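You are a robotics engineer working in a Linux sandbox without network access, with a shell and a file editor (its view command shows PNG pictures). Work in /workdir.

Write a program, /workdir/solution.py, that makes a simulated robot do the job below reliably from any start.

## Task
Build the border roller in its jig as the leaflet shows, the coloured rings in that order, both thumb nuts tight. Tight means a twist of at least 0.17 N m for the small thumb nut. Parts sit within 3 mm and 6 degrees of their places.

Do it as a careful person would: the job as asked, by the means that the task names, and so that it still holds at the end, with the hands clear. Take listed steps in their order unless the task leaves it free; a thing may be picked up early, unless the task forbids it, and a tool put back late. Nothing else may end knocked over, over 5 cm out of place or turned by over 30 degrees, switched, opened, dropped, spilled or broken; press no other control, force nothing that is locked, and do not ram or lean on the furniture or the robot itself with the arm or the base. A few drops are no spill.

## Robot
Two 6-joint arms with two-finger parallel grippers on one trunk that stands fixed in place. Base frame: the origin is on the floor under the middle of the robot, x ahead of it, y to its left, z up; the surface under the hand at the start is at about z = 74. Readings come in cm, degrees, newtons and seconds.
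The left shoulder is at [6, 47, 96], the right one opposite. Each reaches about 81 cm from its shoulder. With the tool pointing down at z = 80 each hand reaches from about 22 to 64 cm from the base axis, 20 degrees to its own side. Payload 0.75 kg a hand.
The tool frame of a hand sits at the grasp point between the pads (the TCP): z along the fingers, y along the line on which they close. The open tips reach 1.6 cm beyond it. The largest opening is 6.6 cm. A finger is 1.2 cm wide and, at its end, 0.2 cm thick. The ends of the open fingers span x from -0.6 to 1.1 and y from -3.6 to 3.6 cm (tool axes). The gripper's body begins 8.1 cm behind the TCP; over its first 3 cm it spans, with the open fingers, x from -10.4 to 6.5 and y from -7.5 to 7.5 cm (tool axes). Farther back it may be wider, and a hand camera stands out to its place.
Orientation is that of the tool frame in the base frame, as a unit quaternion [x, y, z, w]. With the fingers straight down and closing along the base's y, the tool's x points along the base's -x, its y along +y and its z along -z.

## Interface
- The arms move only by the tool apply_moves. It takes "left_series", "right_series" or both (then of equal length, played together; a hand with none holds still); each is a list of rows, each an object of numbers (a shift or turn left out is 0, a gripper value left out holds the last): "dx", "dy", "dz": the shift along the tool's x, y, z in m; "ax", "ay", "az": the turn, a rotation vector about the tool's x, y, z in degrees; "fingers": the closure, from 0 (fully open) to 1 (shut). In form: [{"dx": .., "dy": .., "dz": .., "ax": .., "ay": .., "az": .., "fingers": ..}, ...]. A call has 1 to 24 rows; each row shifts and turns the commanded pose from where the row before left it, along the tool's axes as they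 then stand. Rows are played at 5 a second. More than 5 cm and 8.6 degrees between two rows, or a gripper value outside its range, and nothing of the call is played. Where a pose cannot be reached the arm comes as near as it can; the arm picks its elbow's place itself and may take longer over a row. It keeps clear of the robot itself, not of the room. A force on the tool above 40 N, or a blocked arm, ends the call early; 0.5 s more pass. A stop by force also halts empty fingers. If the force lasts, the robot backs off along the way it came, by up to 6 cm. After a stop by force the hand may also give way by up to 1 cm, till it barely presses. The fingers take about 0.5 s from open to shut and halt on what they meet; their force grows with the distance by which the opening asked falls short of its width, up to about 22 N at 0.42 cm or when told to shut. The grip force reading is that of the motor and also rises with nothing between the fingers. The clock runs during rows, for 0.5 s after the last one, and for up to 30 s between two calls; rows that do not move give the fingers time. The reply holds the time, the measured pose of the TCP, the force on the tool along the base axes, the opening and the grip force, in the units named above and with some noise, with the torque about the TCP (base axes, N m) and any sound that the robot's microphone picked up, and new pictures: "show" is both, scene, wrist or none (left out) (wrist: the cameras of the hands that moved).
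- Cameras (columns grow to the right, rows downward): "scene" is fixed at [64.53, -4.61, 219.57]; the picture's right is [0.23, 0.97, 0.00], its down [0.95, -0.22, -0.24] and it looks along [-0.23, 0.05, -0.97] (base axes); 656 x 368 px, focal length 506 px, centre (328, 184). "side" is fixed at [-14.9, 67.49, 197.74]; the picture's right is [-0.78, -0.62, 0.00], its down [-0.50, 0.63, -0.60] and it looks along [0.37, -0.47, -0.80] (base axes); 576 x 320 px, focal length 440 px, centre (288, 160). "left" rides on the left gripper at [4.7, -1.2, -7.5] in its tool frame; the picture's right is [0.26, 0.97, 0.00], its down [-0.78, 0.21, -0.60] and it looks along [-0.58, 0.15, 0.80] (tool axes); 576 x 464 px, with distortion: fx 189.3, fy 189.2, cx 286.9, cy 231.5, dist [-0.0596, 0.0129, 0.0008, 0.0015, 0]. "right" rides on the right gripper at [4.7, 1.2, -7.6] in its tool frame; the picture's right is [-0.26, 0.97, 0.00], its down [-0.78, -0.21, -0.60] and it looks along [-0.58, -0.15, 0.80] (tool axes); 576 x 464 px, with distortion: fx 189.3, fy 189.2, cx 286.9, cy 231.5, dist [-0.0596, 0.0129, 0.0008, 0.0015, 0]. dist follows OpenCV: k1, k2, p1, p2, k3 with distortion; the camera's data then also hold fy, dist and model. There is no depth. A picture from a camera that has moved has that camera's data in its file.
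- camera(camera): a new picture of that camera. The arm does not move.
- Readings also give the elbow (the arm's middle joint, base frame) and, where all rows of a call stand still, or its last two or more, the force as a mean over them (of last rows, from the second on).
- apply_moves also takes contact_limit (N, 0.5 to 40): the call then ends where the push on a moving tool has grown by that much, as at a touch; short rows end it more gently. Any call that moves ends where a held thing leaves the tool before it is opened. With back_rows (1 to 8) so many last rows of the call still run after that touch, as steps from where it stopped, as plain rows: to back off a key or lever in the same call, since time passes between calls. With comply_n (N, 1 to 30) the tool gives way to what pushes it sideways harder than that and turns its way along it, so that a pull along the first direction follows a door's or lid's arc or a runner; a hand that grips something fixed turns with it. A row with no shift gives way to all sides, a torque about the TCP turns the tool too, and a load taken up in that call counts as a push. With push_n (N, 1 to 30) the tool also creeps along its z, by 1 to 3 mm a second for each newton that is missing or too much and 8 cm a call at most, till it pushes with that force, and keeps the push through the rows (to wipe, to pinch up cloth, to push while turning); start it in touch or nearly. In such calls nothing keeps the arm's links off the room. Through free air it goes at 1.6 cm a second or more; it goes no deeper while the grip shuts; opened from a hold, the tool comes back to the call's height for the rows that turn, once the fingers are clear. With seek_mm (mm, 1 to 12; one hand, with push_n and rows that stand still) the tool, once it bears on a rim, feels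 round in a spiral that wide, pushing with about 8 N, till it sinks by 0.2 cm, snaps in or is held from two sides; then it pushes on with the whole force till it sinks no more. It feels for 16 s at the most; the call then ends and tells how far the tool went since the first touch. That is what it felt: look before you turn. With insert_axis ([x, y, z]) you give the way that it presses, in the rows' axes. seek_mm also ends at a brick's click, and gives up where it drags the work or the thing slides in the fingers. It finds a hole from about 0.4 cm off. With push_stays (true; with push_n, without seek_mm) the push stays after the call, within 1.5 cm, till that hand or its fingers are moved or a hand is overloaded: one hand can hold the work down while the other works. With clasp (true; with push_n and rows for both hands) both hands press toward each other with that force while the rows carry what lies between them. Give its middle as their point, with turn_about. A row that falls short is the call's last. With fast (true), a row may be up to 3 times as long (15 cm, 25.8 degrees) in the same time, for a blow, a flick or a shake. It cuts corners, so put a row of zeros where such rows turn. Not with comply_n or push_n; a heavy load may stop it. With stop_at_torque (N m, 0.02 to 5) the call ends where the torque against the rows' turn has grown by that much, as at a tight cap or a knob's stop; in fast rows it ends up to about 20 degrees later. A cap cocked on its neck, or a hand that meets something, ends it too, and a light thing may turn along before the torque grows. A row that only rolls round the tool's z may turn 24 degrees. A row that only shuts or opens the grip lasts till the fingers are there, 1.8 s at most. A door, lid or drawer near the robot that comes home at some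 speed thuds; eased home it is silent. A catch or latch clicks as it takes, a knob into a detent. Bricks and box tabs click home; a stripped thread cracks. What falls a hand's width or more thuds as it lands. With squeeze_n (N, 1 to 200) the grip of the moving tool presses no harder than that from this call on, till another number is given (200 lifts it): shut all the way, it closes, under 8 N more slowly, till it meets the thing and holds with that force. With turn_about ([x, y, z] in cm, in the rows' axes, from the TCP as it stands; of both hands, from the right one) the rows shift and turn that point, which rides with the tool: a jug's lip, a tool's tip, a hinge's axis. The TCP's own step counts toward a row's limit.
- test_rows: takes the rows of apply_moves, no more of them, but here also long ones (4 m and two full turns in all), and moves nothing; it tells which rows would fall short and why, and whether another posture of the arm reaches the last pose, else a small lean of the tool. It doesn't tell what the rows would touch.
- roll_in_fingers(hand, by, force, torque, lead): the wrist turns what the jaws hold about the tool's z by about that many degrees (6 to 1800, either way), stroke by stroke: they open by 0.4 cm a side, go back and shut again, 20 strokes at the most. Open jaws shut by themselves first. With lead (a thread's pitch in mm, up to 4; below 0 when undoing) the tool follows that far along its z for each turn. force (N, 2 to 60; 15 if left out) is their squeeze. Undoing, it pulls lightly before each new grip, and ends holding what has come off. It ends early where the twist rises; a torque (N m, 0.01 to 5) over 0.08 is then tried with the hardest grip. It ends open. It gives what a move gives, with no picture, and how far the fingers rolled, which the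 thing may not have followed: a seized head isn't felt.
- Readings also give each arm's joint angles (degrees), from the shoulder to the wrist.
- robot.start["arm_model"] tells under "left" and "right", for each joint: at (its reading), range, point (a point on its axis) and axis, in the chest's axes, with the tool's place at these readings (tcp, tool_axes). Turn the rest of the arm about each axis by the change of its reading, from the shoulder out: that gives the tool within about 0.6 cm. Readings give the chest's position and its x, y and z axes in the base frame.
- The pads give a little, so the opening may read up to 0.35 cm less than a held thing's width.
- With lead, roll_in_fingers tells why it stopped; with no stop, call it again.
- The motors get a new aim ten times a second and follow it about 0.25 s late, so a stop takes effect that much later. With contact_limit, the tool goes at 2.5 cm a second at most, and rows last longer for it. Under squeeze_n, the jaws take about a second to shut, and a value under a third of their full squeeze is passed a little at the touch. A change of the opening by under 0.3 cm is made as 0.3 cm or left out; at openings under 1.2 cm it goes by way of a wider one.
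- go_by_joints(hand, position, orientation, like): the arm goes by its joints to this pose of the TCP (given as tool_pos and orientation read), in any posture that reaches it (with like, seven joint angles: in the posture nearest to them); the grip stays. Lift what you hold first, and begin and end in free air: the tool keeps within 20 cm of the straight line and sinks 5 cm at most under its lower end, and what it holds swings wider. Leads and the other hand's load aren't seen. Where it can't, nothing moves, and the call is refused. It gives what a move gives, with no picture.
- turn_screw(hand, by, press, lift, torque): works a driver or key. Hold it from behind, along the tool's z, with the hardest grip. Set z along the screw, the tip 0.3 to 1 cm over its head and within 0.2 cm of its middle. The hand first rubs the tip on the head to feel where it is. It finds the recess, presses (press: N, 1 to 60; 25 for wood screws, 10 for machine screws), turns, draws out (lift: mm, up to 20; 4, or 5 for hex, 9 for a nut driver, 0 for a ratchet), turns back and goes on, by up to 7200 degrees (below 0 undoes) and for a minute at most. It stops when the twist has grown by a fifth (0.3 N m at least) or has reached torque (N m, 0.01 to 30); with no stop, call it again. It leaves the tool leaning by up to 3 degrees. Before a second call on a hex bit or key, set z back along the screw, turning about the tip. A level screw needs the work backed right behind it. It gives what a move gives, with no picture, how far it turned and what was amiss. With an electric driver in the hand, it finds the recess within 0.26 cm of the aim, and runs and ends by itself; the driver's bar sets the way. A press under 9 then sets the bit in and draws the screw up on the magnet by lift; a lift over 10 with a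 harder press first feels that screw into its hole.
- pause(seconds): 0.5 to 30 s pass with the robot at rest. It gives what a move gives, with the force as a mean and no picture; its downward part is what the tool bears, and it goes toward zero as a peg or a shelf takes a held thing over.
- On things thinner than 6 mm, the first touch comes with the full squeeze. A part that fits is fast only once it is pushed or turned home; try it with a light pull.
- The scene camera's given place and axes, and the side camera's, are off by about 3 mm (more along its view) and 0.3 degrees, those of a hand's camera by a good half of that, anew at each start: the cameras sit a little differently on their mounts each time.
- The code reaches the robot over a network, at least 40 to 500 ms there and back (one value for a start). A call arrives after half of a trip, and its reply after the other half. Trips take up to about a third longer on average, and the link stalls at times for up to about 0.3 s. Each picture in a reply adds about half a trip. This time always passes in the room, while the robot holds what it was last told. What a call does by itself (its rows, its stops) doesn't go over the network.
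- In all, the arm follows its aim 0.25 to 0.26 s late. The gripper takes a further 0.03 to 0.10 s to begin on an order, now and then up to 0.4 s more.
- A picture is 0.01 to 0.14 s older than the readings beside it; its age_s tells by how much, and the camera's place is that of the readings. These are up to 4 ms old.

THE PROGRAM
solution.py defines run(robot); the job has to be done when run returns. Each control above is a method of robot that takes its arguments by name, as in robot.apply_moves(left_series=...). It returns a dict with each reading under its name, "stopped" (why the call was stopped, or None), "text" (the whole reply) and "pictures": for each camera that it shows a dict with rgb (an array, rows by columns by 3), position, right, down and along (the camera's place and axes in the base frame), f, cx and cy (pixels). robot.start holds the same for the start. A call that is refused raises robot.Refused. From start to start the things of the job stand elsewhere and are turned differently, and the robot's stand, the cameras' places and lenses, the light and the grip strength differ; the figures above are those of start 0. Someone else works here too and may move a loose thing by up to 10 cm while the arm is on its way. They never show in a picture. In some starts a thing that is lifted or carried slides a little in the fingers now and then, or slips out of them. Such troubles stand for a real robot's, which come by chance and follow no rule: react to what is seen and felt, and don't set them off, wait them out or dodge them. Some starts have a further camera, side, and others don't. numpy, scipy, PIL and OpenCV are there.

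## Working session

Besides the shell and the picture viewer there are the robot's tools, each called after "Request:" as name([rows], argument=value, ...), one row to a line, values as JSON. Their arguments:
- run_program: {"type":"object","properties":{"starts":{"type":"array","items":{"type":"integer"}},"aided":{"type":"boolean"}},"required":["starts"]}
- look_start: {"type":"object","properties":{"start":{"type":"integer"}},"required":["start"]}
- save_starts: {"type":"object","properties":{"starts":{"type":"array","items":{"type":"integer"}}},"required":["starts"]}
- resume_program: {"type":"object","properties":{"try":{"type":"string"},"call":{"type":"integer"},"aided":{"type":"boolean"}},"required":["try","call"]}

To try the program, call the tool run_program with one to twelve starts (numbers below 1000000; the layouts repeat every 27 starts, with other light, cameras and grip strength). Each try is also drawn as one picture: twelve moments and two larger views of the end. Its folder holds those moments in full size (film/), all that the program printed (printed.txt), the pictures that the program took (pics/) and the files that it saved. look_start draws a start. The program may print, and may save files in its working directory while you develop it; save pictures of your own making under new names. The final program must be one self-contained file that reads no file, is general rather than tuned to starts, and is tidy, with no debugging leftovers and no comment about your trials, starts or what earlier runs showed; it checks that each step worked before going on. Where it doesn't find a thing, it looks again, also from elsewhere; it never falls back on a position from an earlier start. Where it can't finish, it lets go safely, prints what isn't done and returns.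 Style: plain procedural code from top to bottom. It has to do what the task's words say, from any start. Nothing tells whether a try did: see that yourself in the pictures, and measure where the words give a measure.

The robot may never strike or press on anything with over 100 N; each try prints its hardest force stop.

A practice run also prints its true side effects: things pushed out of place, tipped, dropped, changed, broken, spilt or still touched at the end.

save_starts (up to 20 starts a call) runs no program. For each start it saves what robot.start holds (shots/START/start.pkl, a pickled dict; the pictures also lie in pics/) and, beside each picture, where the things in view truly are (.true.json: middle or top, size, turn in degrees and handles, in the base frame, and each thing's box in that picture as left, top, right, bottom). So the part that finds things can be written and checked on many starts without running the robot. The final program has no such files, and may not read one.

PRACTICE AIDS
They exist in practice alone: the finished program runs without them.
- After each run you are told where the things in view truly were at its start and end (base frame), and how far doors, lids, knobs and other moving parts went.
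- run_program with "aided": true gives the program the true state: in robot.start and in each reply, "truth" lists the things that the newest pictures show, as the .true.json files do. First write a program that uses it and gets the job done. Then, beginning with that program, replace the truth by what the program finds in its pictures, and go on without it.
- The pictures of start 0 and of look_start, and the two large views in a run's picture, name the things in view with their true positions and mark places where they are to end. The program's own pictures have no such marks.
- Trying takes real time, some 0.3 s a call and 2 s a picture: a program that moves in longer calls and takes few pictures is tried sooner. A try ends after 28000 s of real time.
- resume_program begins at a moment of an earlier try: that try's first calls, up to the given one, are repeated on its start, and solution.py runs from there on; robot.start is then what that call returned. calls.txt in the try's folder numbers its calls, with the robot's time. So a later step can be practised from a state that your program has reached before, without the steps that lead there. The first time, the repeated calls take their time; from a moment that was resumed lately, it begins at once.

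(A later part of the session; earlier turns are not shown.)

```bash
cd /workdir; cat src/e_move.py src/f_survey.py
```

```text
# ---------------------------------------------------------------- moving

FULL_OPENING = 6.59


class Trouble(Exception):
    """A step did not go as planned."""


def lag(hand, q, way):
    """How far the joints come to rest off their aims, by sag and friction, after moving each way."""
    load = levers(hand, q) @ [1.05, 1.16, 0.34] / 30
    sag = np.array([0, 0.5 + 0.22 * load, 0.4, 0, 0.12, 0])
    play = np.array([0.06, 0.27 * load, 0.33, 0.15, 0.18, 0.15])
    return sag - way * play + S[hand]['learnt'][0] + way * S[hand]['learnt'][1]


def note(reply):
    for hand in SIDE:
        if hand + '_joint angles' in reply:
            S[hand].update(q=read_joints(hand, reply), width=reply[hand + '_width'], twist=reply[hand + '_wrist_torque'][2])
    return reply


def take_aim(hand):
    """Sets the arm's commanded pose to where it rests, which makes that pose known and ends any push."""
    arm = S[hand]
    arm.update(aim=arm['q'] - lag(hand, arm['q'], 0), way=np.zeros(6))
    T = fk(hand, arm['aim'])
    try:
        note(S['robot'].go_by_joints(hand=hand, position=T[:3, 3].tolist(), like=np.insert(arm['aim'], 2, 0).tolist(),
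                                     orientation=Rotation.from_matrix(T[:3, :3]).as_quat().tolist()))
    except S['robot'].Refused:
        arm['aim'] = arm['q']


def holds(hand, kind):
    return -0.55 < S[hand]['width'] - KINDS[kind]['width'] < 0.35


def rows_between(hand, start, end):
    """Rows that take the commanded pose from one joint aim to another, each short enough to be played."""
    step = inv(fk(hand, start)) @ fk(hand, end)
    shift, turn = step[:3, 3], rotvec(step[:3, :3])
    if np.linalg.norm(shift) > 4.8 or np.linalg.norm(turn) > 8.3 or np.abs(end - start).max() > 25:
        return rows_between(hand, start, (start + end) / 2) + rows_between(hand, (start + end) / 2, end)
    return [dict(zip(('dx', 'dy', 'dz', 'ax', 'ay', 'az'), np.r_[shift / 100, turn].round(8).tolist()))]


def send(hand, aims, opening=None, show=False, **options):
    """Plays joint aims, one to a row; the fingers get their new opening with the first."""
    arm = S[hand]
    rows = [row for start, end in zip([arm['aim']] + aims, aims) for row in rows_between(hand, start, end)]
    arm['aim'] = aims[-1]
    if opening is not None:
        rows[0]['fingers'] = float(np.clip(1 - opening / FULL_OPENING, 0, 1))
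        arm['shut'] = opening == 0
    while rows:
        batch, rows = rows[:24], rows[24:]
        pictures = {'show': 'wrist'} if show and not rows else {}
        try:
            reply = note(S['robot'].apply_moves(**{hand + '_series': batch}, **pictures, **options))
            fault = 'it fell short' if 'out of reach' in reply['text'] else not options and reply['stopped']
        except S['robot'].Refused as refusal:
            fault = refusal
        if fault or options:
            take_aim(hand)
        if arm['part'] and not holds(hand, arm['part']['kind']):
            raise Trouble('the %s has slipped in the %s hand' % (arm['part']['kind'], hand))
        if fault:
            raise Trouble('the %s arm did not get there: %s' % (hand, fault))
    return reply


def aims_for(hand, path):
    """Aims that take the joints through the readings of a path, with their sag and friction allowed for."""
    arm = S[hand]
    aim, at, way, aims = arm['aim'], arm['q'], arm['way'], []
    for k, q in enumerate(path):
        ahead = path[min(k + 2, len(path) - 1)]
        going = np.where(np.abs(ahead - at) > [0.04, 0.05, 0.05, 0.15, 0.15, 0.15], np.sign(ahead - at), 0)
        turned = np.where(going != 0, going, way)
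        if k == 0 and np.any(turned[:3] != way[:3]):
            aims.append(np.where(turned != way, aim + 0.8 * (at - lag(hand, at, turned) - aim), aim))
        aim, at, way = np.where(going != 0, q - lag(hand, q, turned), aim), np.where(going != 0, q, at), turned
        aims.append(aim)
    arm['way'] = way
    return aims


def follow(hand, path, opening=None, show=False):
    """Takes the joints along a path and learns from where they came to rest."""
    arm = S[hand]
    if any(q is None for q in path):
        raise Trouble('a pose is beyond the reach of the %s arm' % hand)
    moved, aims = np.abs(np.array(path) - arm['q']).max(0) > 0.25, aims_for(hand, path)
    reply = send(hand, aims + aims[-1:] * (2 if show else 0), opening, show)
    if not arm['touching']:
        miss = np.clip(arm['q'] - arm['aim'] - lag(hand, arm['q'], arm['way']), -1, 1) * moved
        arm['learnt'] += np.array([0.2 * miss, 0.12 * miss * arm['way']])
    return hand_view(hand, reply) if show else None


def eased(count):
    """Shares of a way, row by row, that start and end gently."""
    t = np.arange(1, count + 1) / count
    return 0.35 * t + 0.65 * t * t * (3 - 2 * t)


def line(hand, A, B, pace):
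    """Joint readings along the straight line between two tool poses, None where it leaves the reach."""
    step = between(A, B)
    count = int(max(np.linalg.norm(step[:3]) / pace, np.linalg.norm(step[3:]) / 5)) + 1
    return [joints_for(hand, nudged(A, step * share)) for share in eased(count)]


def arc(hand, a, b):
    """Joint readings along the even swing of all joints from a to b."""
    length = np.linalg.norm(fk(hand, a)[:3, 3] - fk(hand, b)[:3, 3])
    return [a + (b - a) * share for share in eased(int(max(length / 2.8, np.abs(b - a).max() / 6)) + 1)]


def glide(hand, T, pace=1.2, show=False):
    return follow(hand, line(hand, tool_pose(hand), T, pace), show=show)


def lift(hand, height, pace=1.2, show=False):
    """Raises the tool by a height, or as far as the arm reaches."""
    path = line(hand, tool_pose(hand), shifted(tool_pose(hand), height * EZ), pace)
    return follow(hand, list(takewhile(lambda q: q is not None, path)) or [S[hand]['q']], show=show)


def trim(hand, shift, share=1.0):
    """Shifts the tool by a little with the three big joints, whose steps are the finest."""
    q, p = S[hand]['q'], tool_pose(hand)[:3, 3]
    J = np.stack([(tool_pose(hand, q + 0.01 * e)[:3, 3] - p) / 0.01 for e in np.eye(6)[:3]], 1)
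    return q + share * np.r_[np.linalg.solve(J.T @ J + 0.003 * np.eye(3), J.T @ shift), 0, 0, 0]


def settle(hand, T, within, tries=4):
    """Corrects the tool's pose by the readings till it is within a distance of T."""
    for _ in range(tries):
        miss = between(tool_pose(hand), T)
        if np.linalg.norm(miss[3:]) > 1.2:
            glide(hand, T)
        elif np.linalg.norm(miss[:3]) > within:
            follow(hand, [trim(hand, miss[:3], 0.8)])
        else:
            break


def look(hand):
    return hand_view(hand, send(hand, [S[hand]['aim']], show=True))


def set_fingers(hand, opening):
    send(hand, [S[hand]['aim']] * 2, opening)


# ---------------------------------------------------------------- keeping clear

def hand_pieces(opening):
    """The fingers and the body of a hand as convex hulls in the tool's axes."""
    profile = [(-0.2, 1.6, 0.3), (0.8, 1.6, 0.3), (3.2, -4.4, 2.3), (2.4, -8, 2.3), (-2.4, -8, 2.3), (-3, -4.4, 2.3)]
    finger = np.array([(x, opening / 2 + y, z) for x, z, thick in profile for y in (0, thick)])
    return [ConvexHull(finger), ConvexHull(finger * [1, -1, 1])] + HAND_BODY


def load_piece(part, grip):
    """The hull of a held part in the tool's axes."""
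    return ConvexHull(apply(grip, outline(KINDS[part['kind']]['shapes'], np.zeros(3), 1.5)[0]))


def obstacles(but=None):
    """Points on everything that stands on the board, on its rim, and on the leaflet and the tub behind it."""
    wall = [(20.5 + 0.27 * z * (y > -36), y, z) for y in np.arange(-60, 45, 2.0) for z in np.arange(2, 30 if y > -36 else 13, 2.0)]
    top = lattice(pose(p=(-0.15 if but and overhang(but['T'][:2, 3]) > 0 else -0.55) * EZ), BOARD_HALF, 0.5)
    things = [apply(T, outline(shapes, np.array([-30.0, 0, 0]), 0.6)[0]) for shapes, T in bodies(but)]
    return np.concatenate(things + [apply(S['board'], np.r_[wall, top[0], top[-1], top[:, 0], top[:, -1]])])


def clearance(pieces, T, points):
    """About how far the pieces of a hand at the pose T keep from some points."""
    local = apply(inv(T), points[np.linalg.norm(points - T[:3, 3], axis=1) < 22])
    if not len(local):
        return 9.0
    return min((local @ p.equations[:, :3].T + p.equations[:, 3]).max(1).min() for p in pieces)


def height_over_board(pieces, T):
    """How far the lowest corner of some pieces keeps above the board or the table."""
    return heights_over_board(apply(T, np.concatenate([p.points for p in pieces]))).min()


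def raised(hand, T, level, back):
    """A tool pose brought up to a level and drawn back toward the shoulder, unless it is that high already."""
    if T[2, 3] >= level:
        return T
    return shifted(T, (level - T[2, 3]) * EZ + back * unit((shoulder(hand) - T[:3, 3]) * [1, 1, 0]))


def travel(hand, T, opening=None, show=False):
    """Goes to a pose in free air by the lowest way that keeps clear of everything."""
    arm = S[hand]
    pieces = hand_pieces(max(arm['width'], opening or 0)) + ([load_piece(arm['part'], arm['grip'])] if arm['part'] else [])
    points, here = obstacles(), tool_pose(hand)

    def room(P):
        return min(clearance(pieces, P, points), height_over_board(pieces, P) + 0.5)
    best = (-9, None)
    near = np.linalg.norm((T - here)[:2, 3]) < 5
    for level in S['board'][2, 3] + np.array([0] * int(near) + [8] * (not loose('core')) + [13, 16, 19, 21, 24, 27]):
        for back in (0, 5):
            tops = [raised(hand, P, level, back) for P in (here, T)]
            up, down = line(hand, here, tops[0], 2.2), line(hand, tops[1], T, 2.0)
            over = joints_for(hand, tops[1])
            if any(q is None for q in up + down + [over]):
                continue
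            across = arc(hand, up[-1], over)
            ends = [min(room(P), 2.0) for P in (here, T)]
            spare = min([min(room(tool_pose(hand, q)) - 2.0, trunk_room(hand, q)) for q in across[1:-1]]
                        + [room(tool_pose(hand, q)) - end + 0.3 for path, end in zip((up, down), ends) for q in path])
            if spare > best[0]:
                best = (spare, up * (len(up) > 1) + across + down * (len(down) > 1))
            break
        if best[0] >= 0:
            break
    if best[0] < -1.2:
        raise Trouble('no clear way for the %s arm' % hand)
    return follow(hand, best[1], opening, show)


# ---------------------------------------------------------------- looking round

# Places over the board (x, y toward the hand's own side) from which a hand looks, with its heading and lean.
LOOKOUTS = [(-12, 30, -15, 0), (-1, 28, -40, 25), (-2, 21, -80, 10), (-13, 14, -10, 0), (-4, 10, -15, 25),
            (-9, 3, -65, 15), (0, 6, -50, 30)]
MORE_LOOKOUTS = [(-8, 34, 10, 10), (-14, 22, -45, 5), (-6, 16, -100, 15), (4, 34, -10, 20), (3, 18, -20, 30), (-18, 6, -30, 0)]


def park(hand):
    """Takes a hand to its own side, where it hides nothing and is not in the other's way."""
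    T = pose(leaning(-15 * SIDE[hand], 10), (33, 52 * SIDE[hand], 101))
    if 'frame' in S:
        travel(hand, T)
    else:
        follow(hand, arc(hand, S[hand]['q'], joints_for(hand, T)))


def parked(hand):
    return abs(tool_pose(hand)[1, 3]) > 45


def use(hand):
    """Sends the other hand out of the way before this one works."""
    other = 'left' if hand == 'right' else 'right'
    if not parked(other):
        park(other)


def locate_board():
    """Parks both hands and gives the board's pose from the scene camera or, failing that, from the side."""
    for hand in SIDE:
        park(hand)
    for camera in 2 * [name for name in ('scene', 'side') if name in S['robot'].start['pictures']]:
        picture = S['robot'].camera(camera=camera)['pictures'][camera]
        T = find_board(make_view(picture, camera_pose(picture)))
        if T is not None:
            return T
    raise Trouble('the board is not to be seen')


def lookout(hand, x, y, heading, lean):
    """A pose high over a place of the board, leaning as much more as the reach needs."""
    side = SIDE[hand]
    for more in range(0, 45, 5):
        T = S['board'] @ pose(leaning(heading * side, lean + more), (x, y * side, 21.5))
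        q = joints_for(hand, T)
        if q is not None and q[2] > 40:
            return T
    return None


def look_round(hand, places):
    use(hand)
    poses = [lookout(hand, *place) for place in places]
    return [travel(hand, T, FULL_OPENING, show=True) for T in poses if T is not None]


def learn_arm(hand):
    """Pictures of the board from several postures, with the arm's errors fitted to the board's outline in them."""
    views = look_round(hand, LOOKOUTS)
    for _ in range(2):
        if calibrate(hand, views, [], (30, 20, 10, 5, 3))[1] > 0.7:
            return views
        views += look_round(hand, MORE_LOOKOUTS)
        S[hand]['errors'] = np.zeros(len(ERROR_SPREAD))
    raise Trouble('the %s hand does not make out the board' % hand)


def missing(kind):
    return sum(p['kind'] == kind for p in S['parts']) < KINDS[kind]['count']


def list_parts(views):
    """Adds the parts that are not known yet, the surest first, and tells whether all are known now."""
    found = [(merit, kind, T) for kind in filter(missing, KINDS) for T, merit in find_parts(views, kind, bodies())]
    for merit, kind, T in sorted(found, key=lambda f: -f[0]):
        if merit > 0.22 and missing(kind) and unclaimed(T):
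            S['parts'].append({'kind': kind, 'T': T, 'state': 'loose'})
    return not any(map(missing, KINDS))


def search(place):
    """Looks round a place, then over the whole table and at last for parts that have fallen over, till all are known again."""
    hand = 'left' if place[1] > S['board'][1, 3] + 2 else 'right'
    side, views = SIDE[hand], []
    for heading in azimuth(hand, place) + np.array([0, -50, 50]):
        x, y, _ = apply(inv(S['board']), place) - 10 * rot(EZ, heading) @ EX
        views += look_round(hand, [(x, side * y, side * heading, 0)])
        if views and list_parts(views):
            return
    for places in (LOOKOUTS, MORE_LOOKOUTS):
        for hand in sorted(SIDE, key=lambda h: -SIDE[h] * side):
            views += look_round(hand, places)
            if list_parts(views):
                return
    for kind in filter(missing, KINDS):
        T, match = find_fallen(views, kind, place)
        if match > 0.33:
            S['parts'].append({'kind': kind, 'T': T, 'state': 'loose'})


def survey():
    """Finds the board, the errors of both arms and the parts."""
    for hand in SIDE:
        take_aim(hand)
    S['board'] = locate_board()
    S.update(jig=S['board'], frame=S['board'] @ FRAME_IN_JIG @ pose(rot(EX, 1.4), 0.14 * EZ))
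    views = {hand: learn_arm(hand) for hand in ('right', 'left')}
    if not list_parts(views['left'] + views['right']):
        S['lost_at'] = S['board'][:3, 3]
    for hand in ('right', 'left'):
        things = [(BOARD, S['board'], [1e-3] * 6), (JIG, S['board'], [1e-3] * 6), (FRAME, S['frame'], [0.1, 0.1, 0.1, 1, 1, 1])]
        things += [(KINDS[p['kind']]['shapes'], p['T'], [0.2, 0.2, 0.03, 0.2, 0.2, 3]) for p in S['parts']]
        poses = calibrate(hand, views[hand], things, (3, 2))[0]
        S['frame'] = poses[2]
        for part, T in zip(S['parts'], poses[3:]):
            part['T'] = T
```

```bash
cd /workdir; cat src/g_work.py; cat t70.py; cat t65.py; cat src/x_flip.py; cat src/z_dev.py
```

```text
# ---------------------------------------------------------------- measuring the work in the jig

ORDER = ['bush', 'core', 'black ring', 'red ring', 'yellow ring', 'green ring', 'yellow ring', 'red ring', 'black ring',
         'end disc', 'bush', 'side plate', 'nut', 'nut']
PIVOT = pose(p=(0, -5.5, 1.0))
CORE_FOOT = BASE + KINDS['bush']['height']
CORE_TOP = CORE_FOOT + 8.5
NUT_TIGHT = SHOULDER + KINDS['side plate']['height']
NUT_LOOSE = NUT_TIGHT + 0.6


def keyed(kind):
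    """Whether a part has the square hole that goes on the core."""
    return KINDS[kind]['period'] == 90 and kind != 'core'


def free_turn(kind):
    """The steps in which a part may be turned in its place; 0 where any turn will do."""
    return KINDS[kind]['period'] * (kind != 'core')


def next_seat(kind):
    """Where the next part belongs, in the frame's axes."""
    if kind == 'side plate':
        return pose(p=(0, STUD[1] / 2, SHOULDER))
    if kind == 'nut':
        return pose(p=(0, 0 if fitted('nut') else STUD[1], NUT_LOOSE))
    level = BASE + sum(KINDS[p['kind']]['height'] for p in fitted())
    return fitted('core')[0]['seat'] @ pose(p=(level - CORE_FOOT) * EZ) if keyed(kind) else pose(p=level * EZ)


def catch_levels(kind):
    """The heights in the frame of the edges that a part may catch on."""
    return [CORE_TOP] if keyed(kind) else [THREAD_TOP] + [SHOULDER] * (kind in ('bush', 'core'))


def over_seat(part):
    """Whether a part that is not fitted yet is on the axle or the stud that it goes on."""
    return np.linalg.norm((inv(S['frame']) @ part['T'] - next_seat(part['kind']))[:2, 3]) < 1.2


def on_axle(kind):
    return [part for part in loose(kind) if over_seat(part)]


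def move_frame(T):
    S['frame'] = squared(T)
    for part in fitted():
        part['T'] = S['frame'] @ part['seat']


def move_core(seat):
    """Puts the core, with the rings on it, at a pose in the frame."""
    change = seat @ inv(fitted('core')[0]['seat'])
    for part in fitted():
        if KINDS[part['kind']]['period'] == 90:
            part['seat'] = squared(change @ part['seat'])
    move_frame(S['frame'])


def move_board(T):
    """Puts the board, with the loose parts on it, at a new pose."""
    change = T @ inv(S['board'])
    for part in loose():
        if overhang(part['T'][:2, 3]) < 0:
            part['T'] = change @ part['T']
    S['board'] = T


def placed(parts):
    return [(KINDS[p['kind']]['shapes'], p['T']) for p in parts]


def fit_work(view, others):
    """Fits the jig, the frame in it and the core on the frame, each within its play, and tells how well they match."""
    cores = fitted('core')
    spread = np.array([0.4, 0.4, 0.1, 0.08, 0.08, 0.4] + [0.04, 0.08, 0.015, 0.15 if cores else 0.6, 0.15, 1.5]
                      + [0.012, 0.012, 0.005, 0.1, 0.1, 20] * len(cores))
    for core in cores:
        starts = [core['T'] @ pose(rot(EZ, turn)) for turn in range(-15, 16, 3)]
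        T = best_shift([view], KINDS['core']['shapes'], starts, shifts(0.2, 0.1), bodies() + others)
        move_core(inv(S['frame']) @ like_before(core['T'], T, 0))
    for reach in (6, 4, 3, 2, 2):
        stages = [([(JIG, S['jig'])], S['jig']), ([(FRAME, S['frame'])] + placed(fitted('side plate')), S['frame'] @ PIVOT)]
        stages += [(placed(p for p in fitted() if KINDS[p['kind']]['period'] == 90), core['T']) for core in cores]
        guesses = [S['board'], S['jig'] @ FRAME_IN_JIG @ PIVOT @ pose(rot(EX, 0.0 if cores else 1.2))]
        guesses += [like_before(S['frame'] @ pose(p=CORE_FOOT * EZ), core['T'], 0) for core in cores]
        rows = []
        for k, (things, _) in enumerate(stages):
            for shapes, T in things:
                J, offset, weight = edge_misfits(view, shapes, T, bodies() + others, reach)
                blocks = [np.c_[J[:, :3], J[:, 3:] + np.radians(np.cross((T - at)[:3, 3], J[:, :3]))] * (i <= k)
                          for i, (_, at) in enumerate(stages)]
                rows.append((np.hstack(blocks), offset, weight, np.full(len(J), 0.3 if shapes[0]['half'][0] > 2.5 else 1.0)))
        J, offset, weight, share = map(np.concatenate, zip(*rows))
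        gone = np.concatenate([between(guess, at) for guess, (_, at) in zip(guesses, stages)])
        step = robust_step(J, offset, weight * share, gone, spread, reach)
        moves = [nudged(at, s) @ inv(at) for (_, at), s in zip(stages, step.reshape(-1, 6))]
        for core in cores:
            move_core(inv(S['frame']) @ moves[2] @ core['T'])
        S['jig'] = moves[0] @ S['jig']
        move_frame(moves[0] @ moves[1] @ S['frame'])
    return (weight * share * np.exp(-0.5 * ((offset - J @ step) / 0.6) ** 2)).sum() / (share.sum() + 8)


def see_held(hand, view, others=()):
    """Measures how the part sits in the fingers, also after it has slid in them."""
    arm, tool = S[hand], tool_pose(hand, view['q'])
    shapes, before, spread = KINDS[arm['part']['kind']]['shapes'], tool @ arm['grip'], (0.15, 0.15, 0.15, 2, 2, 2)
    T, match = fit([view], shapes, before, spread, others)
    if match < 0.6:
        starts = [tool @ pose(rot(EY, tilt), 1.2 * EZ) @ pose(p=-1.2 * EZ) @ arm['grip'] for tilt in range(-30, 31, 5)]
        steps = shifts(1.0, 0.1)[:, :2] @ np.c_[tool[:3, [0, 2]].T, np.zeros((2, 3))]
        slid, better = fit([view], shapes, best_shift([view], shapes, starts, steps, others), spread, others)
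        T, match = (slid, better) if better > match + 0.1 else (T, match)
    change = between(arm['grip'], inv(tool) @ T)
    steady = np.linalg.norm(change[:3]) < 0.1 and np.linalg.norm(change[3:]) < 2
    arm['grip'] = nudged(arm['grip'], change * (0.4 if steady else 1.0))
    arm['part']['T'] = tool @ arm['grip']
    return match


def see_work(hand, view):
    """Measures the held part and the work in the jig in one picture, and searches wider where the work has moved."""
    arm = S[hand]
    if arm['part']:
        see_held(hand, view, bodies())
    held = placed([arm['part']] if arm['part'] else [])
    jig, frame, cores = S['jig'], S['frame'], [core['seat'] for core in fitted('core')]

    def fit_from(shift):
        S['jig'] = shifted(jig, shift)
        move_frame(shifted(frame, shift))
        for seat in cores:
            move_core(seat)
        return fit_work(view, held)
    steps, things = shifts(1.5, 0.1), [(JIG, jig), (FRAME, frame)] + placed(fitted())
    scores = sum(shift_scores(view, shapes, T, steps, bodies() + held)[0] for shapes, T in things)
    starts = [np.zeros(3), steps[np.argmax(scores), :3]]
    matches = [fit_from(shift) for shift in starts[:1 + (np.linalg.norm(starts[1]) > 0.15)]]
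    if len(matches) > 1 and matches[1] < matches[0] + 0.02:
        fit_from(starts[0])
    if max(matches) < 0.25:
        S['astray'] = True
        raise Trouble('the frame is not where it was')
    slid = (S['jig'] - S['board'])[:3, 3] * [1, 1, 0]
    if np.linalg.norm(slid) > 0.5:
        move_board(shifted(S['board'], slid))
    return max(matches)


def fit_upright(view, part, starts, steps):
    """Pose and match of a part that stands near one of some poses on the frame."""
    shapes, others = KINDS[part['kind']]['shapes'], bodies(part)
    return fit([view], shapes, best_shift([view], shapes, starts, steps, others), (0.05, 0.05, 0.2, 0.5, 0.5, 3), others, (3, 2, 2))


def find_on_axle(part, view):
    """Pose and match of a part that is on its seat, stuck above it or caught on an edge."""
    kind = part['kind']
    seat = like_before(S['frame'] @ next_seat(kind), part['T'], free_turn(kind))
    room = catch_levels(kind)[-1] - next_seat(kind)[2, 3]
    upward = shifts(0, 1, np.arange(-0.3, 0.31, 0.05))
    T, match = fit_upright(view, part, [seat], upward)
    stuck = fit_upright(view, part, [seat @ pose(p=h * EZ) for h in np.arange(0.6, room + 0.3, 0.6)], upward)
    caught = fit_upright(view, part, [seat @ pose(rot(EZ, turn), room * EZ) for turn in range(-40, 41, 10)], shifts(0.4, 0.1))
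    higher = max(stuck, caught, key=lambda f: f[1])
    return higher if higher[1] > match + 0.1 else (T, match)


def find_board_again():
    """Finds the board anew, with all that stands on it."""
    T = locate_board()
    move_board(T)
    S.update(jig=T, astray=False)
    move_frame(T @ FRAME_IN_JIG)
from dev import *
import t67
from t67 import CASES
def side(mid,ax): return lambda: lying('nut',mid[:2],np.degrees(np.arctan2(ax[1],ax[0])),90)
def head(xy): return lambda: pose(rot(EY,180),(xy[0],xy[1],76.3))
def up(xy): return lambda: pose(p=(xy[0],xy[1],74.9))
L={41:[(side([37.43,15.57],[.56,.83]),(55,58)),(head([39.87,9.62]),(74,76,80,83,85)),(side([42.08,-14.16],[-.79,.61]),(99,102)),(up([39.84,-8.1]),(118,))],
   28:[(side([36.77,-5.75],[-.69,.73]),(51,53)),(head([40.3,-5.67]),(68,72,78,84,86,88)),(side([36.2,9.95],[-.86,-.5]),(102,105)),(up([40.2,-5.86]),(118,))],
   36:[(side([39.08,14.75],[.55,.84]),(56,58)),(head([35.34,.99]),(73,77,80,82,86,89,91)),(side([40.33,14.61],[-.55,-.83]),(103,105,107,110)),(up([39.2,-9.05]),(128,))],
   43:[(side([38.59,-9.21],[.31,-.95]),(54,56)),(head([34.37,12.58]),(72,78,79,81)),(side([38.95,-9.4],[-.31,.95]),(94,95,98,99)),(side([40.32,-3.36],[-.88,.47]),(116,117)),(up([38.5,10.45]),(130,))]}
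for s,items in L.items():
    V,log,_=load(42,s)
    for f,ns in items:
        for n in ns:
            v=[v for v in V if v['n']==n][0]; S.clear(); S.update(v['S']); K=f()
            p=min([p for p in S['parts'] if p['kind']=='nut'],key=lambda p:np.linalg.norm(p['T'][:3,3]-K[:3,3]))
            CASES.append((s+100,n,v,p,K))
def test(verbose):
    bad=[0,0]; ms=[]
    for s,n,v,p,K in CASES:
        S.clear(); S.update(v['S']); out=[]
        for i,T0 in enumerate((shifted(K,[0.2,-0.2,0]), resting('nut',middle_of('nut',K)[:2]+[0.3,0.2],0))):
            p['T']=T0; T,m=fit_near(p,v); ok=T[:3,2]@K[:3,2]>0.96 and m>0.26; bad[i]+=not ok
            out.append('%s %.2f ax %5.2f off %.2f'%('  ' if ok else 'XX',m,T[:3,2]@K[:3,2],np.linalg.norm(middle_of('nut',T)-middle_of('nut',K))))
        if on_head(K): ms.append(m)
        if verbose and (on_head(K) or 'XX' in out[0]): print(s,n,'%2.0f'%K[2,2],'%5.2f'%(-unit(middle_of('nut',K)-v['T'][:3,3])@K[:3,2]),' | '.join(out))
    print('bad',bad,len(CASES),'head match',np.mean(ms),np.min(ms))
if __name__=='__main__':
    KINDS['nut']['shapes'][1]=cylinder(float(sys.argv[1]),(0,0.4))
    test(len(sys.argv)>2)
from dev import *
sh=KINDS['nut']['shapes']
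def lev(view,T): return np.subtract(*[sample(view, lattice(T @ pose(p=z * EZ), (0.2, 0.2), 0.1))[0].mean() for z in (1.8, 1.4)])
for name,uv,z in [('509_right',(277,136),75.6),('511_right',(281,162),75.6),('519_right',(222,94),75.6),('526_left',(301,135),75.6),('528_left',(295,158),75.6),('725_right',(279,146),74.7),('727_right',(282,167),74.7),('839_right',(279,160),75.6)]:
    p=json.load(open(f'runs/040_start41/pics/{name}.json')); p['rgb']=cv2.imread(f'runs/040_start41/pics/{name}.png')[:,:,::-1].copy()
    v=make_view(p,camera_pose(p))
    x=cv2.undistortPoints(np.array([[uv]],float),v['K'],v['dist'])[0,0]; d=v['T'][:3,:3]@np.r_[x,1]; c=v['T'][:3,3]+d*(z-v['T'][2,3])/d[2]
    best=(None,0)
    for s in np.arange(-1.5,1.6,0.5):
        T=best_shift([v],sh,[pose(p=c-0.7*EZ+s*unit(d))],shifts(0.5,0.1))
        r=fit([v],sh,T,(0.5,0.5,0.3,3,3,10),(),(3,2,2))
        if r[1]>best[1]: best=r
    print(name,'%.2f %.2f'%(best[1],lev(v,best[0])))
for run,starts in ((39,(26,27,29,30,31,35,37,39,40,42,47,49)),(33,None)):
  for s in starts or [int(f.split('start')[1]) for f in glob.glob('runs/033_*')]:
    V,log,_=load(run,s); row=[]
    for v in V:
        S.clear(); S.update(v['S'])
        for p in S['parts']:
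            if p['kind']!='nut' or p['state']!='loose' or fallen(p['T']) or over_seat(p): continue
            c=apply(inv(v['T']),p['T'][:3,3])
            if np.linalg.norm(c)<17 and np.hypot(*c[:2])/c[2]<0.7 and abs(v['width']-3.26)<0.4:
                T,m=fit_loose([v],'nut',p['T'][:2,3],bodies(p),0.8)
                if m>0.1: row.append('%.2f(%.0f)'%(lev(v,T),np.degrees(np.arccos(-unit(T[:3,3]+1.4*EZ-v['T'][:3,3])[2]))))
    print(run,s,' '.join(row))
def dev_run(robot):
    global work
    def work():
        global plan_moving, free_spot
        pm, fs = plan_moving, free_spot
        part = max(loose('nut'), key=lambda p: plan_moving(p, obstacles(p))[0])
        others = [p for p in loose('nut') if p is not part]
        succeeds(relocate, part)
        def pm2(p, points):
            m, h, G = pm(dict(p, T=p['T'] @ TURN_OVER), points)
            return m, h, TURN_OVER @ G
        def fs2(hand, p, G):
            T = fs(hand, p, TURN_OVER @ G) @ TURN_OVER
            return shifted(T, -0.1 * on_head(T) * EZ)
        plan_moving, free_spot = pm2, fs2
        for k in range(5):
            succeeds(free_hands)
            if on_head(part['T']): break
            succeeds(relocate, part)
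        plan_moving, free_spot = pm, fs
        say('FLIPPED', part['T'][:3, 3], part['T'][:3, 2])
        lose(part)
        checkpoint('flip')
        for k in range(8):
            try:
                free_hands()
                if S['lost_at'] is not None:
                    place, S['lost_at'] = S['lost_at'], None
                    search(place)
                down = [p for p in loose('nut') if not any(p is o for o in others)]
                if not down: break
                relocate(down[0])
                say('NOW', down[0]['T'][:3, 3], down[0]['T'][:3, 2])
                if not fallen(down[0]['T']): say('STOOD', down[0]['T'][:3, 3]); break
            except Trouble as t:
                print('Setback:', t)
        for hand in SIDE: park(hand)
    _run(Spy(robot))


# ---- dev
import pickle, time
DEV = {'n': 0, 'log': [], 'truth': None, 'views': [], 'quiet': False, 't0': time.time()}
np.set_printoptions(linewidth=200, suppress=True, precision=2, legacy='1.25')
_out = []
def say(*a):
    _out.append('%4d %4.0f ' % (DEV['n'], DEV.get('last', {}).get('clock', 0)) + ' '.join('%.2f' % x if isinstance(x, float) else str(x) for x in a))
    with open('dev.txt', 'a') as f: f.write(_out[-1] + '\n')
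_print = print
def print(*a): say(*a); _print(DEV['n'], *a)
class Enough(Exception): pass
def enough(): raise Enough
class Spy:
    def __init__(self, robot): self.r = robot; self.start = robot.start; self.Refused = robot.Refused
    def __getattr__(self, name):
        f = getattr(self.r, name)
        def call(**kw):
            r = f(**kw); DEV['n'] += 1; DEV['last'] = r
            if r.get('truth'): DEV['truth'] = r['truth']
            DEV['log'].append((DEV['n'], name, kw, {k: v for k, v in r.items() if k != 'pictures'}))
            extra = [l for l in r['text'].split('\n') if l and not l.startswith(('left_', 'right_', 'chest', 'left j', 'right j', 'clock', 'truth', 'the left tool went', 'the right tool went', 'stops so far'))]
            if extra and name != 'camera': say('   TEXT', str(extra)[:200])
            return r
        return call
def slim(v): return {k: x for k, x in v.items() if k != 'img'}
def state(): return pickle.loads(pickle.dumps({k: v for k, v in S.items() if k != 'robot'}))
def wrap_fn(name, after, before=None):
    f = globals()[name]
    def g(*a, **k):
        if before: before(*a, **k)
        r = f(*a, **k); after(r, *a, **k); return r
    globals()[name] = g
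def checkpoint(tag):
    pickle.dump(state(), open('cp_%d.pkl' % DEV['n'], 'wb')); say('CP', tag, 'real %.0f' % (time.time() - DEV['t0']))
def restore(robot, folder, n):
    S.clear(); S.update(pickle.load(open('/workdir/runs/%s/cp_%d.pkl' % (folder, n), 'rb'))); S['robot'] = Spy(robot); DEV['n'] = n
def dump():
    for v in DEV['views']: v['rgb'] = cv2.imencode('.jpg', v['rgb'], [cv2.IMWRITE_JPEG_QUALITY, 98, cv2.IMWRITE_JPEG_SAMPLING_FACTOR, cv2.IMWRITE_JPEG_SAMPLING_FACTOR_444])[1]
    pickle.dump((state(), DEV['views'], DEV['log']), open('log.pkl', 'wb'))
def rel(hand, goal):
    m = between(goal, held_pose(hand)); h = rot(EZ, -heading_of(tool_pose(hand)))
    return 'f%.2f l%.2f z%.2f t%.1f,%.1f y%.1f' % (*(h @ m[:3]), *(h @ m[3:]))
def _view(v, hand, reply): v['n'] = DEV['n']; DEV['views'].append(dict(slim(v), S=state()))
wrap_fn('hand_view', _view)
for _m in ('peck', 'hook', 'seek'):
    wrap_fn(_m, lambda r, hand, edge, aside, *a, m=_m: say('  ', m, edge, 'OK' if edge - level_of(hand) > 0.42 else 'no', rel(hand, target(hand, edge)), 'hd %.0f' % (heading_of(tool_pose(hand)) - azimuth(hand, tool_pose(hand)[:3, 3]))))
wrap_fn('see_held', lambda r, hand, *a: say('     held', r, between(DEV['g'], S[hand]['grip'])), lambda hand, *a: DEV.update(g=S[hand]['grip']))
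wrap_fn('see_work', lambda r, hand, v: say('     work', r, 'moved', between(DEV['f'], S['frame'])[[0, 1, 2, 5]], 'jig', S['jig'][:3, 3]), lambda *a: DEV.update(f=S['frame']))
wrap_fn('see_again', lambda r, part, v: say('     again', r, between(DEV['p'], part['T'])), lambda part, v: DEV.update(p=part['T']))
wrap_fn('find_on_axle', lambda r, part, v: say('     axle', r[1], (inv(S['frame']) @ r[0] - next_seat(part['kind']))[:3, 3]))
wrap_fn('colour_match', lambda r, *a: say('     colour', r))
wrap_fn('low_corner', lambda r, hand, *a: say('     low', hand, r))
wrap_fn('is_past', lambda r, hand, edge: DEV['p0'] and say('     past', r, edge - level_of(hand), 'tilt', np.degrees(np.arccos(min(held_pose(hand)[2, 2], 1)))), lambda hand, edge: DEV.update(p0=edge - level_of(hand) > 0.42))
wrap_fn('see_nut', lambda r, *a: say('     nut', r))
wrap_fn('swing', lambda r, hand, nut, a, b, **k: a - b > 40 and say('   stroke', hand, a - b, 'twist', float(S[hand]['twist']), 'w', float(S[hand]['width']), between(nut_grasp(nut, b), tool_pose(hand))[:3]))
wrap_fn('feel_twists', lambda r, *a: say('   felt', r[0]))
wrap_fn('plan_drag', lambda r, part: say(' drag', part['kind'], r[0], r[1], part['T'][:3, 3], r[3], r[1] and 'lean %.0f roll %.0f' % (np.degrees(np.arccos(-r[2][2, 2])), np.degrees(np.arctan2(r[2][2, 1], -r[2][2, 0])))))
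wrap_fn('put_down', lambda r, hand, T: say(' put down', hand, T[:3, 3]))
wrap_fn('plan_fitting', lambda r, parts: say(' plan', parts[0]['kind'], r[0], r[2], r[1] and r[1]['T'][:3, 3]))
wrap_fn('plan_moving', lambda r, part, points: r[0] < 0.6 and say(' move', part['kind'], r[0], r[1], part['T'][:3, 3]))
wrap_fn('take', lambda r, hand, part, G: say(' took', S[hand]['width'], DEV['last'].get(hand + '_gripper_force'), between(inv(G), S[hand]['grip'])))
wrap_fn('find_fallen', lambda r, views, kind, place: say(' fallen', kind, r[1], r[0] is not None and (middle_of(kind, r[0]), r[0][:3, 2])))
wrap_fn('fit_fallen', lambda r, views, kind, *a: len(views) == 1 and say('     fit_fallen', kind, r[1], middle_of(kind, r[0]), r[0][:3, 2]))
wrap_fn('fit_loose', lambda r, views, kind, *a: len(views) == 1 and r[1] < 0.45 and say('     fit_loose', kind, r[1], r[0][:3, 3]))
wrap_fn('list_parts', lambda r, views, *a: say(' list', len(views), r, len(S['parts'])))
wrap_fn('next_step', lambda r, n: None, lambda n: (checkpoint(still_to_do()[0]), DEV.get('stop', lambda: 0)()))
_run = run
def run(robot):
    try: dev_run(robot)
    except Enough: pass
    finally: dump(); _print('real %.0f s' % (time.time() - DEV['t0']))
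```

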